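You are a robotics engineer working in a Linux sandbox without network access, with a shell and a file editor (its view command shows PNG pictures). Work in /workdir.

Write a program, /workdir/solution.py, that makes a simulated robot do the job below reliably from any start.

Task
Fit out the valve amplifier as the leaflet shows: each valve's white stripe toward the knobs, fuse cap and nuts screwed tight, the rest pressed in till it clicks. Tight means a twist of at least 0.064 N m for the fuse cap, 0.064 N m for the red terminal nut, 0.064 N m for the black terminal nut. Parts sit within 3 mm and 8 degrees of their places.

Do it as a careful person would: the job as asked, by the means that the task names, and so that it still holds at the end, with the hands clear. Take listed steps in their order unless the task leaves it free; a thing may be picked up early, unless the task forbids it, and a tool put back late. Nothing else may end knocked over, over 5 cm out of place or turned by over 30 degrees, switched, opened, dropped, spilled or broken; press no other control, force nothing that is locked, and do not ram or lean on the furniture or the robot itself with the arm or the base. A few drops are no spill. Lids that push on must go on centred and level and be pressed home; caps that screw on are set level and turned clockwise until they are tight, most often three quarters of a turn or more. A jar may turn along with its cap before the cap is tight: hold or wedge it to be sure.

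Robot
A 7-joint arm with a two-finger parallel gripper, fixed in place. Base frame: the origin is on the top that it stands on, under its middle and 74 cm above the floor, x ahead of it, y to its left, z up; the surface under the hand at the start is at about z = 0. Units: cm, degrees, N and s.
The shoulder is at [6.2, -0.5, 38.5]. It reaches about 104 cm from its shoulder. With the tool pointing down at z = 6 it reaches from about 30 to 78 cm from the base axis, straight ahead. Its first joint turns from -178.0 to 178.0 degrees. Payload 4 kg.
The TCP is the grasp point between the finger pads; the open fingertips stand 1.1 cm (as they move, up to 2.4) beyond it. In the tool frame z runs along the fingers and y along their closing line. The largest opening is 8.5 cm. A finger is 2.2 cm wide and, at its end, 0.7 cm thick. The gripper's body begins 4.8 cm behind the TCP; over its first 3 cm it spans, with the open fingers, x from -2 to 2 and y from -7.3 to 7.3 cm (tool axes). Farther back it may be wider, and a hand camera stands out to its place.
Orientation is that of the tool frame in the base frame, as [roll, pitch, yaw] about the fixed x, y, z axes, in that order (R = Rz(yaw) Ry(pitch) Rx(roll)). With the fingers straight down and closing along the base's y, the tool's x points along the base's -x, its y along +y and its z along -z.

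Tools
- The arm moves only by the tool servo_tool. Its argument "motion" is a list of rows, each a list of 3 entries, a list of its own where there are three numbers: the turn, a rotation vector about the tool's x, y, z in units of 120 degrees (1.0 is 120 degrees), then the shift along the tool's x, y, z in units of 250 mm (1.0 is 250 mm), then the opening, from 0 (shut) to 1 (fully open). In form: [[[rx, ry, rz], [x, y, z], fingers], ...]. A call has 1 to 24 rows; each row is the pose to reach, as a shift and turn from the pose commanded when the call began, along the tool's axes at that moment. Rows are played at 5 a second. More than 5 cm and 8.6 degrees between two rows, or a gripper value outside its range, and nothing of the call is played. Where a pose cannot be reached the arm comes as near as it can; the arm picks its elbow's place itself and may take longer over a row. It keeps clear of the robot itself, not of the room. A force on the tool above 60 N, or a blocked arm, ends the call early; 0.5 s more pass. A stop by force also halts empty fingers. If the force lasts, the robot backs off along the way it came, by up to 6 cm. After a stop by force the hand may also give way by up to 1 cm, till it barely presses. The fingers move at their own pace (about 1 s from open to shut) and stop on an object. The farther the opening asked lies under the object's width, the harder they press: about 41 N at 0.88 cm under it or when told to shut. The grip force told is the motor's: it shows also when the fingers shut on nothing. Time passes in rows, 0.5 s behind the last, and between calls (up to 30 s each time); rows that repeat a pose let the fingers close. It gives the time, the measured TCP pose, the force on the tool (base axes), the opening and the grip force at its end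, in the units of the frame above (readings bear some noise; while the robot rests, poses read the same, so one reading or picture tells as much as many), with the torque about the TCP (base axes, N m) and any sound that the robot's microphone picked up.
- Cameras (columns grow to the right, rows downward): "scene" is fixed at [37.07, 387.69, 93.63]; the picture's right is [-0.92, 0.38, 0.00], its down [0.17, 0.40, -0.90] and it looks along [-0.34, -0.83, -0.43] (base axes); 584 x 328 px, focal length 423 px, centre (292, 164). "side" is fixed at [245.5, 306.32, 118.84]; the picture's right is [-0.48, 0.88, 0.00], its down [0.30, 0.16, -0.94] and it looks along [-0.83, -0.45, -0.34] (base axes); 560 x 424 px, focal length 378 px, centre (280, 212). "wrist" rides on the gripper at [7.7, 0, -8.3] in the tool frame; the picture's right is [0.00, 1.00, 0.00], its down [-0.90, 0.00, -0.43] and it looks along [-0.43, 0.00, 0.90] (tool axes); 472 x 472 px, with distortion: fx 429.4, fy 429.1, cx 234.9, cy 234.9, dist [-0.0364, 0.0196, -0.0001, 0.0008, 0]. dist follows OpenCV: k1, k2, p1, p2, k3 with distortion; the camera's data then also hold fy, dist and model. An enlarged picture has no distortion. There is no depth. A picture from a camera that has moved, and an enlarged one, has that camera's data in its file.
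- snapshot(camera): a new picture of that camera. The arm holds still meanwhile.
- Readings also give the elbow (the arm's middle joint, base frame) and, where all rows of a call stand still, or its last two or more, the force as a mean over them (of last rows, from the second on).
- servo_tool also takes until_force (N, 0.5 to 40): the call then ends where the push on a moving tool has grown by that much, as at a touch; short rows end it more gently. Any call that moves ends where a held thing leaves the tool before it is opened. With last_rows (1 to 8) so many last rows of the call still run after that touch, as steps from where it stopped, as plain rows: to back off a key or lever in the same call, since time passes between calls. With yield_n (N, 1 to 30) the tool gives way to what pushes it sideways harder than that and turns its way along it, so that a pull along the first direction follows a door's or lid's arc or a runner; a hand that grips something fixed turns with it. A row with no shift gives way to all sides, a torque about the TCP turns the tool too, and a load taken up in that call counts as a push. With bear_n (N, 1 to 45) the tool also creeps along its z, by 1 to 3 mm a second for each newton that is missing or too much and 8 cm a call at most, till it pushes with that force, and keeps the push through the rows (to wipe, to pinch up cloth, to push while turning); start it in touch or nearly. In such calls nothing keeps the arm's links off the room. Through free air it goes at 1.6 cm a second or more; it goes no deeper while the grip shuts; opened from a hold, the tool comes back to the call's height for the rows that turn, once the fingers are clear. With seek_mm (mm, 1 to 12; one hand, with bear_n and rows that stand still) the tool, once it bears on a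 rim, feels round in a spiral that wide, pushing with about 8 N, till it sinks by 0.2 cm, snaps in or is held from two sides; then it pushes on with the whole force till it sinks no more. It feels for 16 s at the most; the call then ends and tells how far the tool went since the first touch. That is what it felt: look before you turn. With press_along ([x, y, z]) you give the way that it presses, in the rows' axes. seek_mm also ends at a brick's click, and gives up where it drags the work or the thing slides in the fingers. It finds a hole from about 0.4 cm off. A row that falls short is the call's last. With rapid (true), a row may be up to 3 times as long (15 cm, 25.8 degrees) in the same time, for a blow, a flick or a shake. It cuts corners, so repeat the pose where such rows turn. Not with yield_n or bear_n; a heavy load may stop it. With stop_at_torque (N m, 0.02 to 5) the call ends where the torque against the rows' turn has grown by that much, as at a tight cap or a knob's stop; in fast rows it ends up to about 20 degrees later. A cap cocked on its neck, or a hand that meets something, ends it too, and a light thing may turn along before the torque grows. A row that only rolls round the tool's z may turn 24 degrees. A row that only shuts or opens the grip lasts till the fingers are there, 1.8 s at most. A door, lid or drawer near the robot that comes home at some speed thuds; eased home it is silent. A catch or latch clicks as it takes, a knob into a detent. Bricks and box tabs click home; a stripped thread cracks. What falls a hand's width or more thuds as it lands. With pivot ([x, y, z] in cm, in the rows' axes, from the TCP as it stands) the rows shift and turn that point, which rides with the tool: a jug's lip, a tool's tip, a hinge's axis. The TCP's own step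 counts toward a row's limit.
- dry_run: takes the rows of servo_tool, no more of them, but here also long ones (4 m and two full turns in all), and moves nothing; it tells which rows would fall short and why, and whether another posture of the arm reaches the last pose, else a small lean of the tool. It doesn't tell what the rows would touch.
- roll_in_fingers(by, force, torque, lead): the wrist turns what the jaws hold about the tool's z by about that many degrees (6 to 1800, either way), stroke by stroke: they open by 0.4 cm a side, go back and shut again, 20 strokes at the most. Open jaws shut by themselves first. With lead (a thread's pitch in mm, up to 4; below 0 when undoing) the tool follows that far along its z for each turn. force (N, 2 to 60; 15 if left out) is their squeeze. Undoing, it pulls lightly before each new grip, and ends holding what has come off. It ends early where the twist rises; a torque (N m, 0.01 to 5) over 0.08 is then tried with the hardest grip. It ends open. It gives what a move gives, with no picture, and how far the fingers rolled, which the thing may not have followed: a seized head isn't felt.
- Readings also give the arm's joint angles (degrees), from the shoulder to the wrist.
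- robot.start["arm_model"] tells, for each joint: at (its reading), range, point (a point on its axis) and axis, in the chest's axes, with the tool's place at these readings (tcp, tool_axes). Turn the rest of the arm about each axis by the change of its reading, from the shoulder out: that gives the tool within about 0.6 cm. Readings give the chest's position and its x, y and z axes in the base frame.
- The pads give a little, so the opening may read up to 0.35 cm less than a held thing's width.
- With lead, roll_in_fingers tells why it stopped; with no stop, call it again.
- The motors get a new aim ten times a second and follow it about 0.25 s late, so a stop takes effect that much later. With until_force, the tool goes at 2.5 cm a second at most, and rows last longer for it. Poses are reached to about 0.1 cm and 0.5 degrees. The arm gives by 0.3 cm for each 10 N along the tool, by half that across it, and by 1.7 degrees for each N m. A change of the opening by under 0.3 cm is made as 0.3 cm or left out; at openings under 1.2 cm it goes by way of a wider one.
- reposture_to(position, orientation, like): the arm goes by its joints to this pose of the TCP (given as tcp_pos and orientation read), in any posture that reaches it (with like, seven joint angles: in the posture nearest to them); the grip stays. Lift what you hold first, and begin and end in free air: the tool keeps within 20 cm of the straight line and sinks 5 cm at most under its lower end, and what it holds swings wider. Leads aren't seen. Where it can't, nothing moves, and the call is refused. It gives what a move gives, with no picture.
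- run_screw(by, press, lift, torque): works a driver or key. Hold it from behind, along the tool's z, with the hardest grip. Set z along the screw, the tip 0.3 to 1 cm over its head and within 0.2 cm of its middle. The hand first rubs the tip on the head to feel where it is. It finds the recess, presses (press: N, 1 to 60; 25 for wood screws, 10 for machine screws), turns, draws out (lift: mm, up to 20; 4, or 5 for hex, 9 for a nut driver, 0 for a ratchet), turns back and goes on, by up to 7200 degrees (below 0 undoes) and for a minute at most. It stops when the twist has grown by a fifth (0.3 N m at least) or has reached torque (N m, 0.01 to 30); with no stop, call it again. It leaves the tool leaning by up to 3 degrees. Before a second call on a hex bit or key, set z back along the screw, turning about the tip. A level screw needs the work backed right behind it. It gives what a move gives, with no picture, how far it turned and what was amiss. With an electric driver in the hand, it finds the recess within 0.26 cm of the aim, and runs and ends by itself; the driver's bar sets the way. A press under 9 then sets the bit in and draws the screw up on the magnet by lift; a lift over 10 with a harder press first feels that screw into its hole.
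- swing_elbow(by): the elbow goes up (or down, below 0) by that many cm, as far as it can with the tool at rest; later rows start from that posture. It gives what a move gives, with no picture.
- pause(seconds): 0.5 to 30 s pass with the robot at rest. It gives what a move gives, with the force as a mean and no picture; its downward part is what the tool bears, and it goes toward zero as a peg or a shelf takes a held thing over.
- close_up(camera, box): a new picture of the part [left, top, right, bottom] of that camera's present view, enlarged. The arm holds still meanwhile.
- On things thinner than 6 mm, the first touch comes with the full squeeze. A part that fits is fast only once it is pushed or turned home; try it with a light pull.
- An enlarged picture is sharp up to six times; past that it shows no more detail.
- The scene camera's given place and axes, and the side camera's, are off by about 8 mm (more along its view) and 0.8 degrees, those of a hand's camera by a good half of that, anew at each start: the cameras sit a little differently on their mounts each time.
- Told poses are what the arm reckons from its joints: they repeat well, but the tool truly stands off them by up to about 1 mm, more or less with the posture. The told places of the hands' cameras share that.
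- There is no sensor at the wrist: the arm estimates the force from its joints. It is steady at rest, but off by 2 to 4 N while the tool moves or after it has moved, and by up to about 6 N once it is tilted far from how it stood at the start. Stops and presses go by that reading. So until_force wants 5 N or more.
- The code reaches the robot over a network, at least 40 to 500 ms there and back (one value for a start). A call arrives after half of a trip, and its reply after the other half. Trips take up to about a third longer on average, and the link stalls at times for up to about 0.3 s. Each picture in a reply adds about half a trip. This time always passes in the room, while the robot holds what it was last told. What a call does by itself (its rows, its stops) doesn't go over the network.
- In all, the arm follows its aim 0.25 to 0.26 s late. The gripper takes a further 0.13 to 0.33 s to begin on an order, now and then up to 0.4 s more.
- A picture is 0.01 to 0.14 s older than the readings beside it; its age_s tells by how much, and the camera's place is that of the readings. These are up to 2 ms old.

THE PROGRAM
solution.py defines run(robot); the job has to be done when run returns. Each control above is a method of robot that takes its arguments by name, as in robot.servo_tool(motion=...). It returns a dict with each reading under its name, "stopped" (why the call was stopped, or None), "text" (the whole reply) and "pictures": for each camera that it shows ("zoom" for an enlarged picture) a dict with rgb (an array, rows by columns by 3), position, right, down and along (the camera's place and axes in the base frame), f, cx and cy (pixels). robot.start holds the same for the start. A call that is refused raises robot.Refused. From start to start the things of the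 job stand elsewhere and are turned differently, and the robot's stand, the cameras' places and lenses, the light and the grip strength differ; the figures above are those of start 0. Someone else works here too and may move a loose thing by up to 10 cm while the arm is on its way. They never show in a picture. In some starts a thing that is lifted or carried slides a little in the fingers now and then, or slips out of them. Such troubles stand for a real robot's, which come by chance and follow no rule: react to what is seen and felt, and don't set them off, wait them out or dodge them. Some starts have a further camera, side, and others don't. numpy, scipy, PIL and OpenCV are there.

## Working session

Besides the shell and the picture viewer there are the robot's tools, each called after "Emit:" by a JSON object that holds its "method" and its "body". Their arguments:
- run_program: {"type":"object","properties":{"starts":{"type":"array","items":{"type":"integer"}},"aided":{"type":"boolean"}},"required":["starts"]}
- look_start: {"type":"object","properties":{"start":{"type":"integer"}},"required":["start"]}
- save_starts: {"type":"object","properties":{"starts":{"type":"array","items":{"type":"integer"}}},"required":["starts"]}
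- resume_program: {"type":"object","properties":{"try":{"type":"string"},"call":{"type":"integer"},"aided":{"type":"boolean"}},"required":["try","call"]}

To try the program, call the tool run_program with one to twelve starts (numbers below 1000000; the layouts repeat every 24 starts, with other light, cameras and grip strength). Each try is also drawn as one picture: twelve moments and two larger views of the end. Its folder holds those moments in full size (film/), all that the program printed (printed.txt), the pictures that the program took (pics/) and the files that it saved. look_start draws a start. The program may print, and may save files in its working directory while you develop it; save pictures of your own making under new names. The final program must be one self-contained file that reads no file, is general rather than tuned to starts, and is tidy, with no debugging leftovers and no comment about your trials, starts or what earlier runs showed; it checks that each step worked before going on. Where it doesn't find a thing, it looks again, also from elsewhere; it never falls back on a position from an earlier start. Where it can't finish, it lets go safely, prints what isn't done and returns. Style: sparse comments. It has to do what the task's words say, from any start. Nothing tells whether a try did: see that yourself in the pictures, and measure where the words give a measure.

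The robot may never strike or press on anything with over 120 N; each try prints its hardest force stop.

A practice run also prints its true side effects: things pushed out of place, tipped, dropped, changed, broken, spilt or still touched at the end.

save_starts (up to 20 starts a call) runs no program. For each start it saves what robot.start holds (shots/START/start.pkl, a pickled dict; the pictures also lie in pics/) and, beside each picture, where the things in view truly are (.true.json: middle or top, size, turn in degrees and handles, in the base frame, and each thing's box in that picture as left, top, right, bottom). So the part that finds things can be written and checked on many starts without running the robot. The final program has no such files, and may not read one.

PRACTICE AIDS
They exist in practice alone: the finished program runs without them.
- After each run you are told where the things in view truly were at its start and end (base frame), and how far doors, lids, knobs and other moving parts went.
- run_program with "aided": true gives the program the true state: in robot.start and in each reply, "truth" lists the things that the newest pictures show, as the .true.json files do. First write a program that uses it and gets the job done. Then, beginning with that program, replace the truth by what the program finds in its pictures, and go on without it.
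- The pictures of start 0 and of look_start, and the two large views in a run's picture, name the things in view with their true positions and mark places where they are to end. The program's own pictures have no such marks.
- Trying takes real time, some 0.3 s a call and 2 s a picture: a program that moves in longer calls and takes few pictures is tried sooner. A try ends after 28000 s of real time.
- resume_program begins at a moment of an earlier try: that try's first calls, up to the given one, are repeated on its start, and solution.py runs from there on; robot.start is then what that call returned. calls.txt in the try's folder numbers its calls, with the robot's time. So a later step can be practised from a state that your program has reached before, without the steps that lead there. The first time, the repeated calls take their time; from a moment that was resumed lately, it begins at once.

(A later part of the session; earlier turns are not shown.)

```bash
cd /workdir && wc -l src/*.py && cat dev/build.sh && cat src/00_head.py src/10_geom.py src/20_model.py src/22_kinds.py
```

```text
    29 src/00_head.py
   233 src/10_geom.py
    80 src/20_model.py
   141 src/22_kinds.py
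   170 src/30_view.py
   361 src/40_arm.py
   205 src/50_world.py
   190 src/60_find.py
   190 src/62_look.py
    72 src/64_grip.py
   214 src/65_plan.py
   333 src/70_handle.py
   189 src/80_job.py
  2407 total
#!/bin/bash
# usage: dev/build.sh [extra files]
cd /workdir; cat src/*.py "$@" > /tmp/all.py
python3 - "$@" <<'P'
import glob,sys
parts=[open(f).read().strip('\n') for f in sorted(glob.glob('/workdir/src/*.py'))+sys.argv[1:]]
open('/workdir/solution.py','w').write('\n\n\n'.join(parts)+'\n')
P
python3 -m py_compile solution.py; rm -rf __pycache__
"""Fits out the valve amplifier. Lengths are in cm, angles in degrees, poses are 4x4 matrices."""
from collections import Counter, namedtuple
from contextlib import suppress
from functools import cache, cached_property
from itertools import islice, product

import cv2
import numpy as np
from scipy.ndimage import distance_transform_edt, map_coordinates
from scipy.optimize import least_squares
from scipy.spatial.transform import Rotation

EX, EY, EZ = np.eye(3)


class Trouble(Exception):
    """A step went wrong; the caller looks again and retries."""


class Blocked(Trouble):
    """There is no way to make a move."""


class Shifted(Trouble):
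    """The amplifier isn't where it was."""


class Missing(Trouble):
    """A thing is nowhere to be seen."""
# ---------------------------------------------------------------- geometry

def norm(v):
    return np.linalg.norm(v, axis=-1)


def unit(v):
    return v / np.maximum(norm(v), 1e-9)[..., None]


def wrap(a):
    return (a + 180) % 360 - 180


def pinch(gap, reach):
    """A cost that grows from 0 to 1 as a gap shrinks from reach to nothing."""
    return np.maximum(1 - gap / reach, 0) ** 2


def heading(v):
    return np.degrees(np.arctan2(v[..., 1], v[..., 0]))


def angle(a, b):
    return np.degrees(np.arccos(np.clip((unit(a) * unit(b)).sum(-1), -1, 1)))


def rot(axis, deg):
    x, y, z = axis
    K = np.array([[0, -z, y], [z, 0, -x], [-y, x, 0]])
    t = np.radians(np.asarray(deg, float))[..., None, None]
    return np.eye(3) + np.sin(t) * K + (1 - np.cos(t)) * (K @ K)


def frame(p=(0, 0, 0), R=np.eye(3)):
    p = np.asarray(p, float)
    T = np.zeros(np.broadcast_shapes(p.shape[:-1], R.shape[:-2]) + (4, 4))
    T[..., :3, :3], T[..., :3, 3], T[..., 3, 3] = R, p, 1
    return T


def turn(axis, deg):
    return frame(R=rot(axis, deg))


def twist(x):
    return frame(x[:3], Rotation.from_rotvec(x[3:6], degrees=True).as_matrix())


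def rotvec(R):
    return Rotation.from_matrix(R).as_rotvec(degrees=True)


def euler(R):
    roll = heading(R[2, :0:-1])
    rest = R @ rot(EX, -roll)
    return [float(a) for a in (roll, heading(rest[2, ::-2] * [1, -1]), wrap(heading(rest[:, 1]) - 90))]


inv = np.linalg.inv


def apply(T, P):
    P = np.asarray(P, float)
    if P.ndim == 1:
        return T[..., :3, :3] @ P + T[..., :3, 3]
    return P @ np.swapaxes(T[..., :3, :3], -1, -2) + T[..., None, :3, 3]


def spaced(a, b, step):
    return np.linspace(a, b, int(np.ceil(np.linalg.norm(np.subtract(b, a)) / step)) + 1)


def lattice(xs, ys, z=0.):
    return np.stack(np.broadcast_arrays(*np.meshgrid(xs, ys), z), -1).astype(float)


def circle(r, z, n):
    t = np.arange(n) * 2 * np.pi / n
    return np.stack([r * np.cos(t), r * np.sin(t), np.full(n, float(z))], 1)


class Round:
    """A solid of revolution, as (z, r) from the bottom up; rims are the circles that show as edges."""

    def __init__(self, profile, colour=None, rims=None, at=(0, 0), sides=True):
        self.z, self.r = np.array(profile, float).T
        self.colour, self.at, self.sides = colour, np.array([*at, 0.]), sides
        self.rims = [profile[0], profile[-1]] if rims is None else rims
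        self.centre = self.at + EZ * (self.z[0] + self.z[-1]) / 2
        self.extent = np.array([self.r.max(), self.r.max(), (self.z[-1] - self.z[0]) / 2])

    def distance(self, P):
        z = P[..., 2]
        a = np.hypot(P[..., 0] - self.at[0], P[..., 1] - self.at[1]) - np.interp(z, self.z, self.r)
        b = np.maximum(self.z[0] - z, z - self.z[-1])
        return np.minimum(np.maximum(a, b), 0) + np.hypot(np.maximum(a, 0), np.maximum(b, 0))

    def skin(self, step):
        """Surface points with their normals and areas."""
        line = np.array([(self.z[0], 0), *zip(self.z, self.r), (self.z[-1], 0)])
        P, N, A = [], [], []
        for a, b in zip(line, line[1:]):
            cuts = spaced(a, b, step)
            dz, dr = unit(b - a)
            for z, r in (cuts[1:] + cuts[:-1]) / 2:
                n = max(3, int(2 * np.pi * r / step))
                P.append(circle(r, z, n))
                N.append(circle(dz, -dr, n))
                A.append(np.full(n, 2 * np.pi * r / n * norm(b - a) / (len(cuts) - 1)))
        return np.vstack(P) + self.at, np.vstack(N), np.hstack(A)

    def hull(self, step):
        z = np.union1d(spaced(self.z[0], self.z[-1], step), [self.z[self.r.argmax()]])
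        return np.vstack([circle(r, h, max(6, int(2 * np.pi * r / step) // 4 * 4 + 4))
                          for h, r in zip(z, np.interp(z, self.z, self.r))]) + self.at

    def edges(self, eye, step):
        """Points and tangents of the rims and of the outline seen from eye."""
        P, D = [np.zeros((0, 3))], [np.zeros((0, 3))]
        for z, r in self.rims:
            ring = circle(r, z, max(8, int(2 * np.pi * r / step)))
            P.append(ring)
            D.append(unit(np.cross(EZ, ring)))
        eye = eye - self.at
        for k in range(len(self.z) - 1 if self.sides else 0):
            dz, dr = self.z[k + 1] - self.z[k], self.r[k + 1] - self.r[k]
            c = (self.r[k] + dr / dz * (eye[2] - self.z[k])) / max(norm(eye[:2]), 1e-6)
            if abs(c) < 1 and dz > step:
                for side in (-1, 1):
                    out = rot(EZ, heading(eye) + side * np.degrees(np.arccos(c)))[:, 0]
                    cuts = spaced(out * self.r[k] + EZ * self.z[k], out * self.r[k + 1] + EZ * self.z[k + 1], step)
                    P.append((cuts[1:] + cuts[:-1]) / 2)
                    D.append(unit(np.diff(cuts, axis=0)))
        return np.vstack(P) + self.at, np.vstack(D)


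class Block:
    """A box between two corners, in the frame T; its edges are rounded by bevel."""

    def __init__(self, low, high, colour=None, T=np.eye(4), bevel=0.):
        self.half = np.abs(np.subtract(high, low)) / 2
        self.T = T @ frame(np.add(low, high) / 2)
        self.colour, self.bevel = colour, bevel
        self.centre, self.extent = self.T[:3, 3], np.abs(self.T[:3, :3]) @ self.half

    def distance(self, P):
        d = np.abs((P - self.centre) @ self.T[:3, :3]) - self.half + self.bevel
        return np.minimum(d.max(-1), 0) + norm(np.maximum(d, 0)) - self.bevel

    def _grid(self, axes):
        return np.stack(np.meshgrid(*axes, indexing="ij"), -1).reshape(-1, 3)

    def skin(self, step):
        cuts = [spaced(-h, h, step) for h in self.half]
        P, N, A = [], [], []
        for k in range(3):
            for side in (-1, 1):
                face = self._grid([[side * self.half[k]] if j == k else (c[1:] + c[:-1]) / 2
                                   for j, c in enumerate(cuts)])
                P.append(face)
                N.append(np.tile(side * self.T[:3, k], (len(face), 1)))
                A.append(np.full(len(face), 4 * self.half.prod() / self.half[k] / len(face)))
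        return apply(self.T, np.vstack(P)), np.vstack(N), np.hstack(A)

    def hull(self, step):
        P = self._grid([spaced(-h, h, step) for h in self.half])
        return apply(self.T, P[(np.abs(P) > self.half - 1e-6).any(1)])

    def hit(self, eye, rays):
        """How many times each ray's length it is from eye to the box."""
        eye, rays = apply(inv(self.T), eye), rays @ self.T[:3, :3] + 1e-9
        a, b = (-self.half - eye) / rays, (self.half - eye) / rays
        near, far = np.minimum(a, b).max(-1), np.maximum(a, b).min(-1)
        return np.where((near < far) & (near > 0), near, np.inf)

    def edges(self, eye, step):
        eye = apply(inv(self.T), eye)
        core = self.half - self.bevel
        P, D = [], []
        for k, along in enumerate(np.eye(3)):
            for corner in self._grid([[0] if j == k else [-1, 1] for j in range(3)]):
                facing = ((eye - corner * self.half) * corner > 0).sum()
                out = unit(np.cross(along, eye - corner * core)) if facing == 1 else unit(corner)
                cuts = spaced(-core[k], core[k], step)
                mid = (cuts[1:] + cuts[:-1])[:, None] / 2
                P.append(corner * core + out * np.sign(out @ corner) * self.bevel + mid * along)
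                D.append(np.tile(self.T[:3, k], (len(mid), 1)))
        return apply(self.T, np.vstack(P)), np.vstack(D)


def within(P, centre, extent):
    """The indices of the points that are inside a box."""
    k = np.nonzero(np.abs(P[:, 2] - centre[2]) < extent[2])[0]
    for j in (0, 1):
        k = k[np.abs(P[k, j] - centre[j]) < extent[j]]
    return k


class Body:
    """Solids that move as one."""

    def __init__(self, solids, pose=np.eye(4)):
        self.solids, self.pose = solids, pose
        corners = np.array([s.centre + side * s.extent for s in solids for side in (-1, 1)] or [EZ])
        self.centre, self.extent = (corners.max(0) + corners.min(0)) / 2, np.ptp(corners, axis=0) / 2

    def distance(self, P, reach=3.):
        """How far the points are from the body; anything beyond reach reads as reach."""
        flat = P.reshape(-1, 3)
        d = np.full(len(flat), reach, float)
        close = within(flat, apply(self.pose, self.centre), np.abs(self.pose[:3, :3]) @ self.extent + reach)
        if len(close):
            L = apply(inv(self.pose), flat[close])
            for s in self.solids:
                near = within(L, s.centre, s.extent + reach)
                if len(near):
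                    d[close[near]] = np.minimum(d[close[near]], s.distance(L[near]))
        return d.reshape(P.shape[:-1])


def hidden(P, eye, bodies):
    """Which of the points are out of sight from eye."""
    way = np.r_[np.arange(.15, 2, .15), np.arange(2, norm(eye - P).max(), .5)]
    rays = P[:, None] + np.minimum(way, norm(eye - P)[:, None] - 2)[..., None] * unit(eye - P)[:, None]
    lost = np.zeros(len(P), bool)
    for body in bodies:
        if not lost.all():
            opaque = Body([s for s in body.solids if s.colour != "glass"], body.pose)
            lost[~lost] = opaque.distance(rays[~lost], .1).min(1) < -.035
    return lost


# ---------------------------------------------------------------- the hand, the amplifier and its parts

OPEN = 8.5


def tip(opening):
    """How far the fingertips stand beyond the TCP."""
    return np.sqrt(5.71 ** 2 - (opening / 2 - .49) ** 2) - 3.25


def bar(a, b, half, wide):
    """A link of a finger between two points (y, z)."""
    along = np.subtract(b, a)
    return Block((-wide, -.6 * half, -half), (wide, norm(along) + .6 * half, half), T=frame((0, *a), rot(EX, heading(along))))


@cache
def finger_solids(opening):
    """The two pads, then the links behind them."""
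    y, z = opening / 2, tip(opening)
    crank = (3.06, -8.4) + 3.21 * rot(EZ, 30 - np.degrees(np.arcsin((y - .49) / 5.71)))[:2, 0]
    links = [((y + .85, z - 2.4), (y + 2.55, z - 5.1), .55, 1.35), ((y + 2.55, z - 5.1), crank, .55, 1.35),
             (crank, (3.06, -8.4), .65, 1.35), ((y + .75, z - 4.45), (1.32, -7.8), .55, 1.95)]
    return [Block((-1.1, side * y, z), (1.1, side * (y + .78), z - 3.75)) for side in (-1, 1)] + [
        bar(np.multiply(a, (side, 1)), np.multiply(b, (side, 1)), *size) for a, b, *size in links for side in (-1, 1)]


WRIST = [Block((-2, -3.8, -10.5), (2, 3.8, -6)), Round([(-28, 4), (-10, 4), (-7.8, 3.6)]),
         Block((-5.6, -2, -12.5), (-3, 2, -8.5)), Block((3.5, -1.3, -12), (9.7, 1.3, -7.8)),
         Block((3, -4.6, -16.5), (7.7, 4.6, -13.5))]


@cache
def hand_balls(opening):
    """Points on the hand, and the room that each of them needs."""
    fingers = finger_solids(opening)
    shells = [(s.hull(.6), .1) for s in fingers[:2]] + [(s.hull(1.2), .2) for s in fingers[2:]]
    shells += [(s.hull(2), .5) for s in WRIST]
    P = np.vstack([p for p, _ in shells])
    outside = Body(fingers + WRIST).distance(P) > -.1
    return P[outside], np.hstack([np.full(len(p), r) for p, r in shells])[outside]


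# The robot's plate, foot and column, and the mast with its head.
STAND = Body([Block((-9.2, -13.2, 6.8), (12.2, 22.2, 10.2)), Round([(0, 11.2), (3.5, 11.2), (7, 10.3)]),
              Round([(10, 5), (44, 5.5)], at=(6, 0)), Round([(10, 4.5), (12, 4.5), (12.1, 3), (90, 3)], at=(-6, 17.5)),
              Block((-8, 12, 82), (2, 23, 90))])
NOOKS = np.array([(9, -9, 1), (9, 11, 1), (6, 18, 1), (-6, -11, 1), (-3, 17, 1)], float)


def overhang(P):
    """How far the points are under the robot's plate."""
    plate = STAND.solids[0]
    return (plate.half - np.abs(P - plate.centre))[..., :2].min(-1)


# The amplifier's frame has x to the right and y toward the back; the knobs are at -y.
DECK, FRONT = 5.6, -6.8
SOCKETS = [(6.6 * k, -.4) for k in range(-2, 3)]
RINGS, CORES = [(-4, 6.2), (4, 6.2)], [(-12.5, 6.2), (12.5, 6.2)]
HOLES = np.array([(x + side * dx, y + dy, 7) for x, y in SOCKETS for side in (-1, 1)
                  for dx, dy in ((.557, .586), (.595, -.572))])


def post(x, *steps):
    return [Round([(DECK, r), (z, r)], at=(x, FRONT), rims=[(z, r)]) for z, r in steps]


CHASSIS = [Block((-17, -10, 0), (17, 10, DECK), bevel=.1),
           *[Block((x - 2.45, y - 2.65, 5), (x + 2.45, y + 2.65, 10.6), bevel=.15) for x, y in CORES],
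           *[Round([(DECK, 1.75), (7, 1.75)], at=at) for at in SOCKETS],
           *[Round([(DECK, 2.15), (6.9, 2.15)], at=at, rims=[(DECK, 2.15), (6.9, 2.15), (6.9, 1.8)]) for at in RINGS],
           *post(-14, (7.1, .85), (7.8, .6)), *post(-9.2, (5.9, .9), (6.7, .5)),
           *post(-3.3, (6.95, .3)), *post(3, (6.95, .3)),
           *post(9, (6.1, .875), (7.2, .275)), *post(13.8, (6.1, .875), (7.2, .275))]
*PITS, FUSE_PIT = np.array([(x, y, 0) for x in (-6.8, 0, 6.8) for y in (3.6, -3.6)])
HOLDER = [Block((-9.3, -6.1, 0), (9.3, 6.1, 1.6)),
          *[Round([(1, 1.03), (1.6, 1.03)], at=at[:2], rims=[(1.6, 1.03)], sides=False) for at in PITS]]
SLOPE = frame((0, -9.67, .5), rot(EX, 60))
LEAFLET = [Block((-21, 0, -.2), (21, 30, 0), T=SLOPE), Block((-21, 0, -16), (21, 30, -.2), T=SLOPE)]
# Brightness, red over green and green over blue, as logarithms beside the bench's wood:
# means and spreads, in full light and, where that differs, in shadow or on an upright side.
SHADES = {"red": [((-.7, .76, -.22), (.35, .17, .08)), ((-1.2, .8, -.03), (.3, .14, .11))],
          "blue": [((-.45, -.52, -.77), (.4, .14, .13))],
          "green": [((0, -.88, .24), (.35, .2, .15))],
          "brown": [((-.65, .14, -.26), (.25, .09, .055)), ((-.65, .24, -.28), (.2, .06, .05)), ((-1.25, .32, -.06), (.35, .08, .11))],
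          "grey": [((-.35, -.2, -.34), (.13, .045, .05)), ((-.96, -.12, -.26), (.22, .045, .06))],
          "black": [((-.85, -.16, -.28), (.22, .06, .07)), ((-1.35, -.03, -.12), (.2, .07, .1))],
          "silver": [((.3, -.19, -.31), (.33, .045, .055))],
          "glass": [((-.12, -.17, -.27), (.25, .045, .06))],
          "dark": [((-1.5, -.13, -.3), (.5, .07, .08)), ((-1.1, -.02, -.03), (.35, .06, .09))],
          "deck": [((.45, -.12, -.15), (.4, .035, .04))],
          "wood": [((-.1, .01, .01), (.4, .04, .045))]}
COLOURS = list(SHADES)
COLOURLESS = np.isin(COLOURS, ("grey", "black", "silver", "glass", "dark"))


class Skin:
    """The painted outside of some solids, as points. Shiny sides mirror the bench."""

    def __init__(self, solids, step, shiny=False):
        patches = [(*s.skin(step), s.colour) for s in solids if s.colour]
        P, N, A = (np.concatenate([patch[k] for patch in patches]) for k in range(3))
        paint = np.hstack([[COLOURS.index(patch[3])] * len(patch[0]) for patch in patches])
        bare = Body(solids).distance(P + .005 * N) > 0
        self.points, self.normals, self.paint, self.shiny = P[bare], N[bare], paint[bare], shiny
        self.area, self.middle = A[bare].sum(), P.mean(0)
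        self.weights = A[bare]


class Kind:
    """A sort of part. Its frame has z up its axis from the bottom; a valve's stripe is at -y.

    holds are the heights on the axis to grip it at, the best first; home is the height of its bottom when it is
    fitted, and entry the height at which it can first touch its seat. thread is the length and the pitch of its
    thread. Lying down, its top is raised by lean. If its bottom is hollow, mouth tells at which shares of its
    width it shows the hollow and the rim round that, and how much darker the hollow is at least.
    """

    def __init__(self, name, solids, holds, home, entry, thread=None, keyed=False, shiny=False, lean=0, paint=None, mouth=None):
        self.name, self.solids, self.holds, self.home, self.entry = name, solids, holds, home, entry
        self.thread, self.keyed, self.lean, self.round = thread, keyed, lean, isinstance(solids[0], Round)
        self.mouth, self.hull = mouth, np.vstack([s.hull(.8) for s in solids])
        self.height, self.radius = self.hull[:, 2].max(), norm(self.hull[:, :2]).max()
        self.colours = sorted({s.colour for s in paint or solids} - {None})
        self.skin = Skin(paint or solids, np.clip(self.radius / 3, .2, .9), shiny)
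        self.spins = np.arange(0, 360, 18 if keyed else 15 if self.round else 180)

    def rest(self, tilt):
        """Its pose on a level top: upright (0), lying with its top toward x (90) or upside down (180)."""
        T = turn(EY, tilt - self.lean * (tilt == 90)) @ frame(-self.solids[0].centre)
        return frame(-EZ * apply(T, self.hull)[:, 2].min()) @ T

    def width(self, height, spin):
        if self.round:
            return 2 * max(np.interp(height, s.z, s.r, 0, 0) for s in self.solids)
        return 2 * self.solids[0].half[0 if spin else 1]


def valve(name, colour, base, lean, glass):
    solids = [Round([(1.2, base), (3.6, base)], colour), Round(glass, "glass", rims=[]),
              Round([(0, .95), (1.2, .95)], rims=[], sides=False)]
    (top, _), widest = glass[-1], glass[1][1]
    inside = [Round([(3.6, base), (3.7, base)]), Round([(4.6, .45 * widest), (.55 * top + 2.7, .45 * widest)], "glass"),
              Round([(top - .7, .65 * widest), (top - .2, .5 * widest)], "silver")]
    return Kind(name, solids, [(glass[1][0] + glass[2][0]) / 2, 2.4], 5.95, 7, keyed=True, lean=lean, paint=solids[:1] + inside)


def knob(name, r, disc, top):
    return Kind(name, [Round([(0, r), (top - .13, r)], "brown"), Round([(1.6, disc), (top, disc)], "silver", [(top, disc)])],
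                [1], 5.9, 6.95, mouth=(.09, .5, .45))


def domed(name, colour, r, rim, top, home, entry, thread=None):
    solids = [Round([(0, r), (rim, r), (top, .4 * r)], colour, [(0, r), (rim, r)])]
    return Kind(name, solids, [rim * .6], home, entry, thread, mouth=(.14, .82, .45))


COVER = Kind("transformer cover", [Block((-2.8, -3, 0), (2.8, 3, 5.8), "brown", bevel=.2)], [3.8, 4.6, 2.6], DECK, 10.6,
             shiny=True, mouth=(.6, .955, .85))
CAPACITOR = Kind("capacitor", [Round([(0, 1.75), (6.2, 1.75)], "blue"), Round([(4.7, 1.76), (5.1, 1.76)], "silver"),
                               Round([(6.1, 1.55), (6.21, 1.55)], "silver", rims=[])], [4, 3, 5], DECK, 6.9)
FUSE = Kind("fuse", [Round([(0, .3), (3.2, .3)], "silver")], [2.75, 1.6], 5.8, 7.8)
CAP = domed("fuse cap", "grey", 1.1, 2.165, 2.3, 7.15, 9, (.45, .15))
RED = domed("red terminal nut", "red", .945, 1.55, 1.7, 6.22, 7.2, (.48, .08))
BLACK = domed("black terminal nut", "black", .945, 1.55, 1.7, 6.22, 7.2, (.48, .08))
LENS = domed("lamp lens", "green", .9, 1.07, 1.5, 6.05, 6.7)
VOLUME, TONE = knob("large knob", 1.69, 1.106, 1.83), knob("small knob", 1.19, .786, 1.79)
SMALL = valve("small valve", "red", 1.45, -1, [(3.6, 1.35), (5.4, 1.42), (6.2, 1.42), (7.7, 1.2), (8.3, .6), (8.4, .2)])
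MEDIUM = valve("medium valve", "blue", 1.55, 2, [(3.6, 1.45), (5.9, 1.87), (7, 1.87), (9.1, 1.57), (9.8, .9), (10, .3)])
LARGE = valve("large valve", "brown", 1.65, 4.5,
              [(3.6, 1.55), (6.9, 2.22), (8.2, 2.22), (10.7, 1.85), (11.5, 1.05), (11.7, .3)])
CAN = [Round([(0, 2.05), (9.8, 2.05)], "silver"), Round([(9.7, 1.2), (9.81, 1.2)], "dark"), Round([(-.01, 1.8), (.1, 1.8)], "dark")]
SHIELD = Kind("valve shield", CAN[:1], [7.2, 5, 8.5, 2.6], DECK, 14.4, shiny=True, paint=CAN, mouth=(.74, .95, .42))
LOOKALIKES = {CAP: BLACK, BLACK: CAP, VOLUME: TONE, TONE: VOLUME}

# The leaflet's order.
STEPS = [(COVER, CORES[0]), (COVER, CORES[1]), (CAPACITOR, RINGS[0]), (CAPACITOR, RINGS[1]),
         (FUSE, (-14, FRONT)), (CAP, (-14, FRONT)), (RED, (9, FRONT)), (BLACK, (13.8, FRONT)),
         (LENS, (-9.2, FRONT)), (VOLUME, (-3.3, FRONT)), (TONE, (3, FRONT)),
         (SMALL, SOCKETS[0]), (SMALL, SOCKETS[4]), (SHIELD, SOCKETS[0]), (SHIELD, SOCKETS[4]),
         (MEDIUM, SOCKETS[2]), (LARGE, SOCKETS[1]), (LARGE, SOCKETS[3])]


class Part(Body):
    """A part where it was last seen.

    keyed tells that a valve's turn about its axis is known, seat where it has been put, and fast that it holds there.
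    """

    def __init__(self, kind, pose, score=0.):
        super().__init__(kind.solids, pose)
        self.kind, self.score = kind, score
        self.keyed = self.checked = self.fast = False
        self.seat = self.grasp = self.width = self.imprint = None

    @property
    def middle(self):
        return apply(self.pose, EZ * self.kind.height / 2)

    @property
    def tilt(self):
        return angle(self.pose[:3, 2], EZ)

    @property
    def lying(self):
        return 45 < self.tilt < 135

    @property
    def bottom(self):
        return apply(self.pose, self.kind.hull)[:, 2].min()

    def levelled(self):
        """Its nearest pose in which it could rest on a level top, at the same middle."""
        up = self.pose[2, :3]
        if self.kind.round and self.lying:
            level = unit(up * [1, 1, 0]) + EZ * np.tan(np.radians(self.kind.lean))
        else:
            level = np.sign(up) * (np.abs(up) == np.abs(up).max())
        R = self.pose[:3, :3] @ Rotation.align_vectors([up], [level])[0].as_matrix()
        return frame(self.middle, R) @ frame(-EZ * self.kind.height / 2)
```

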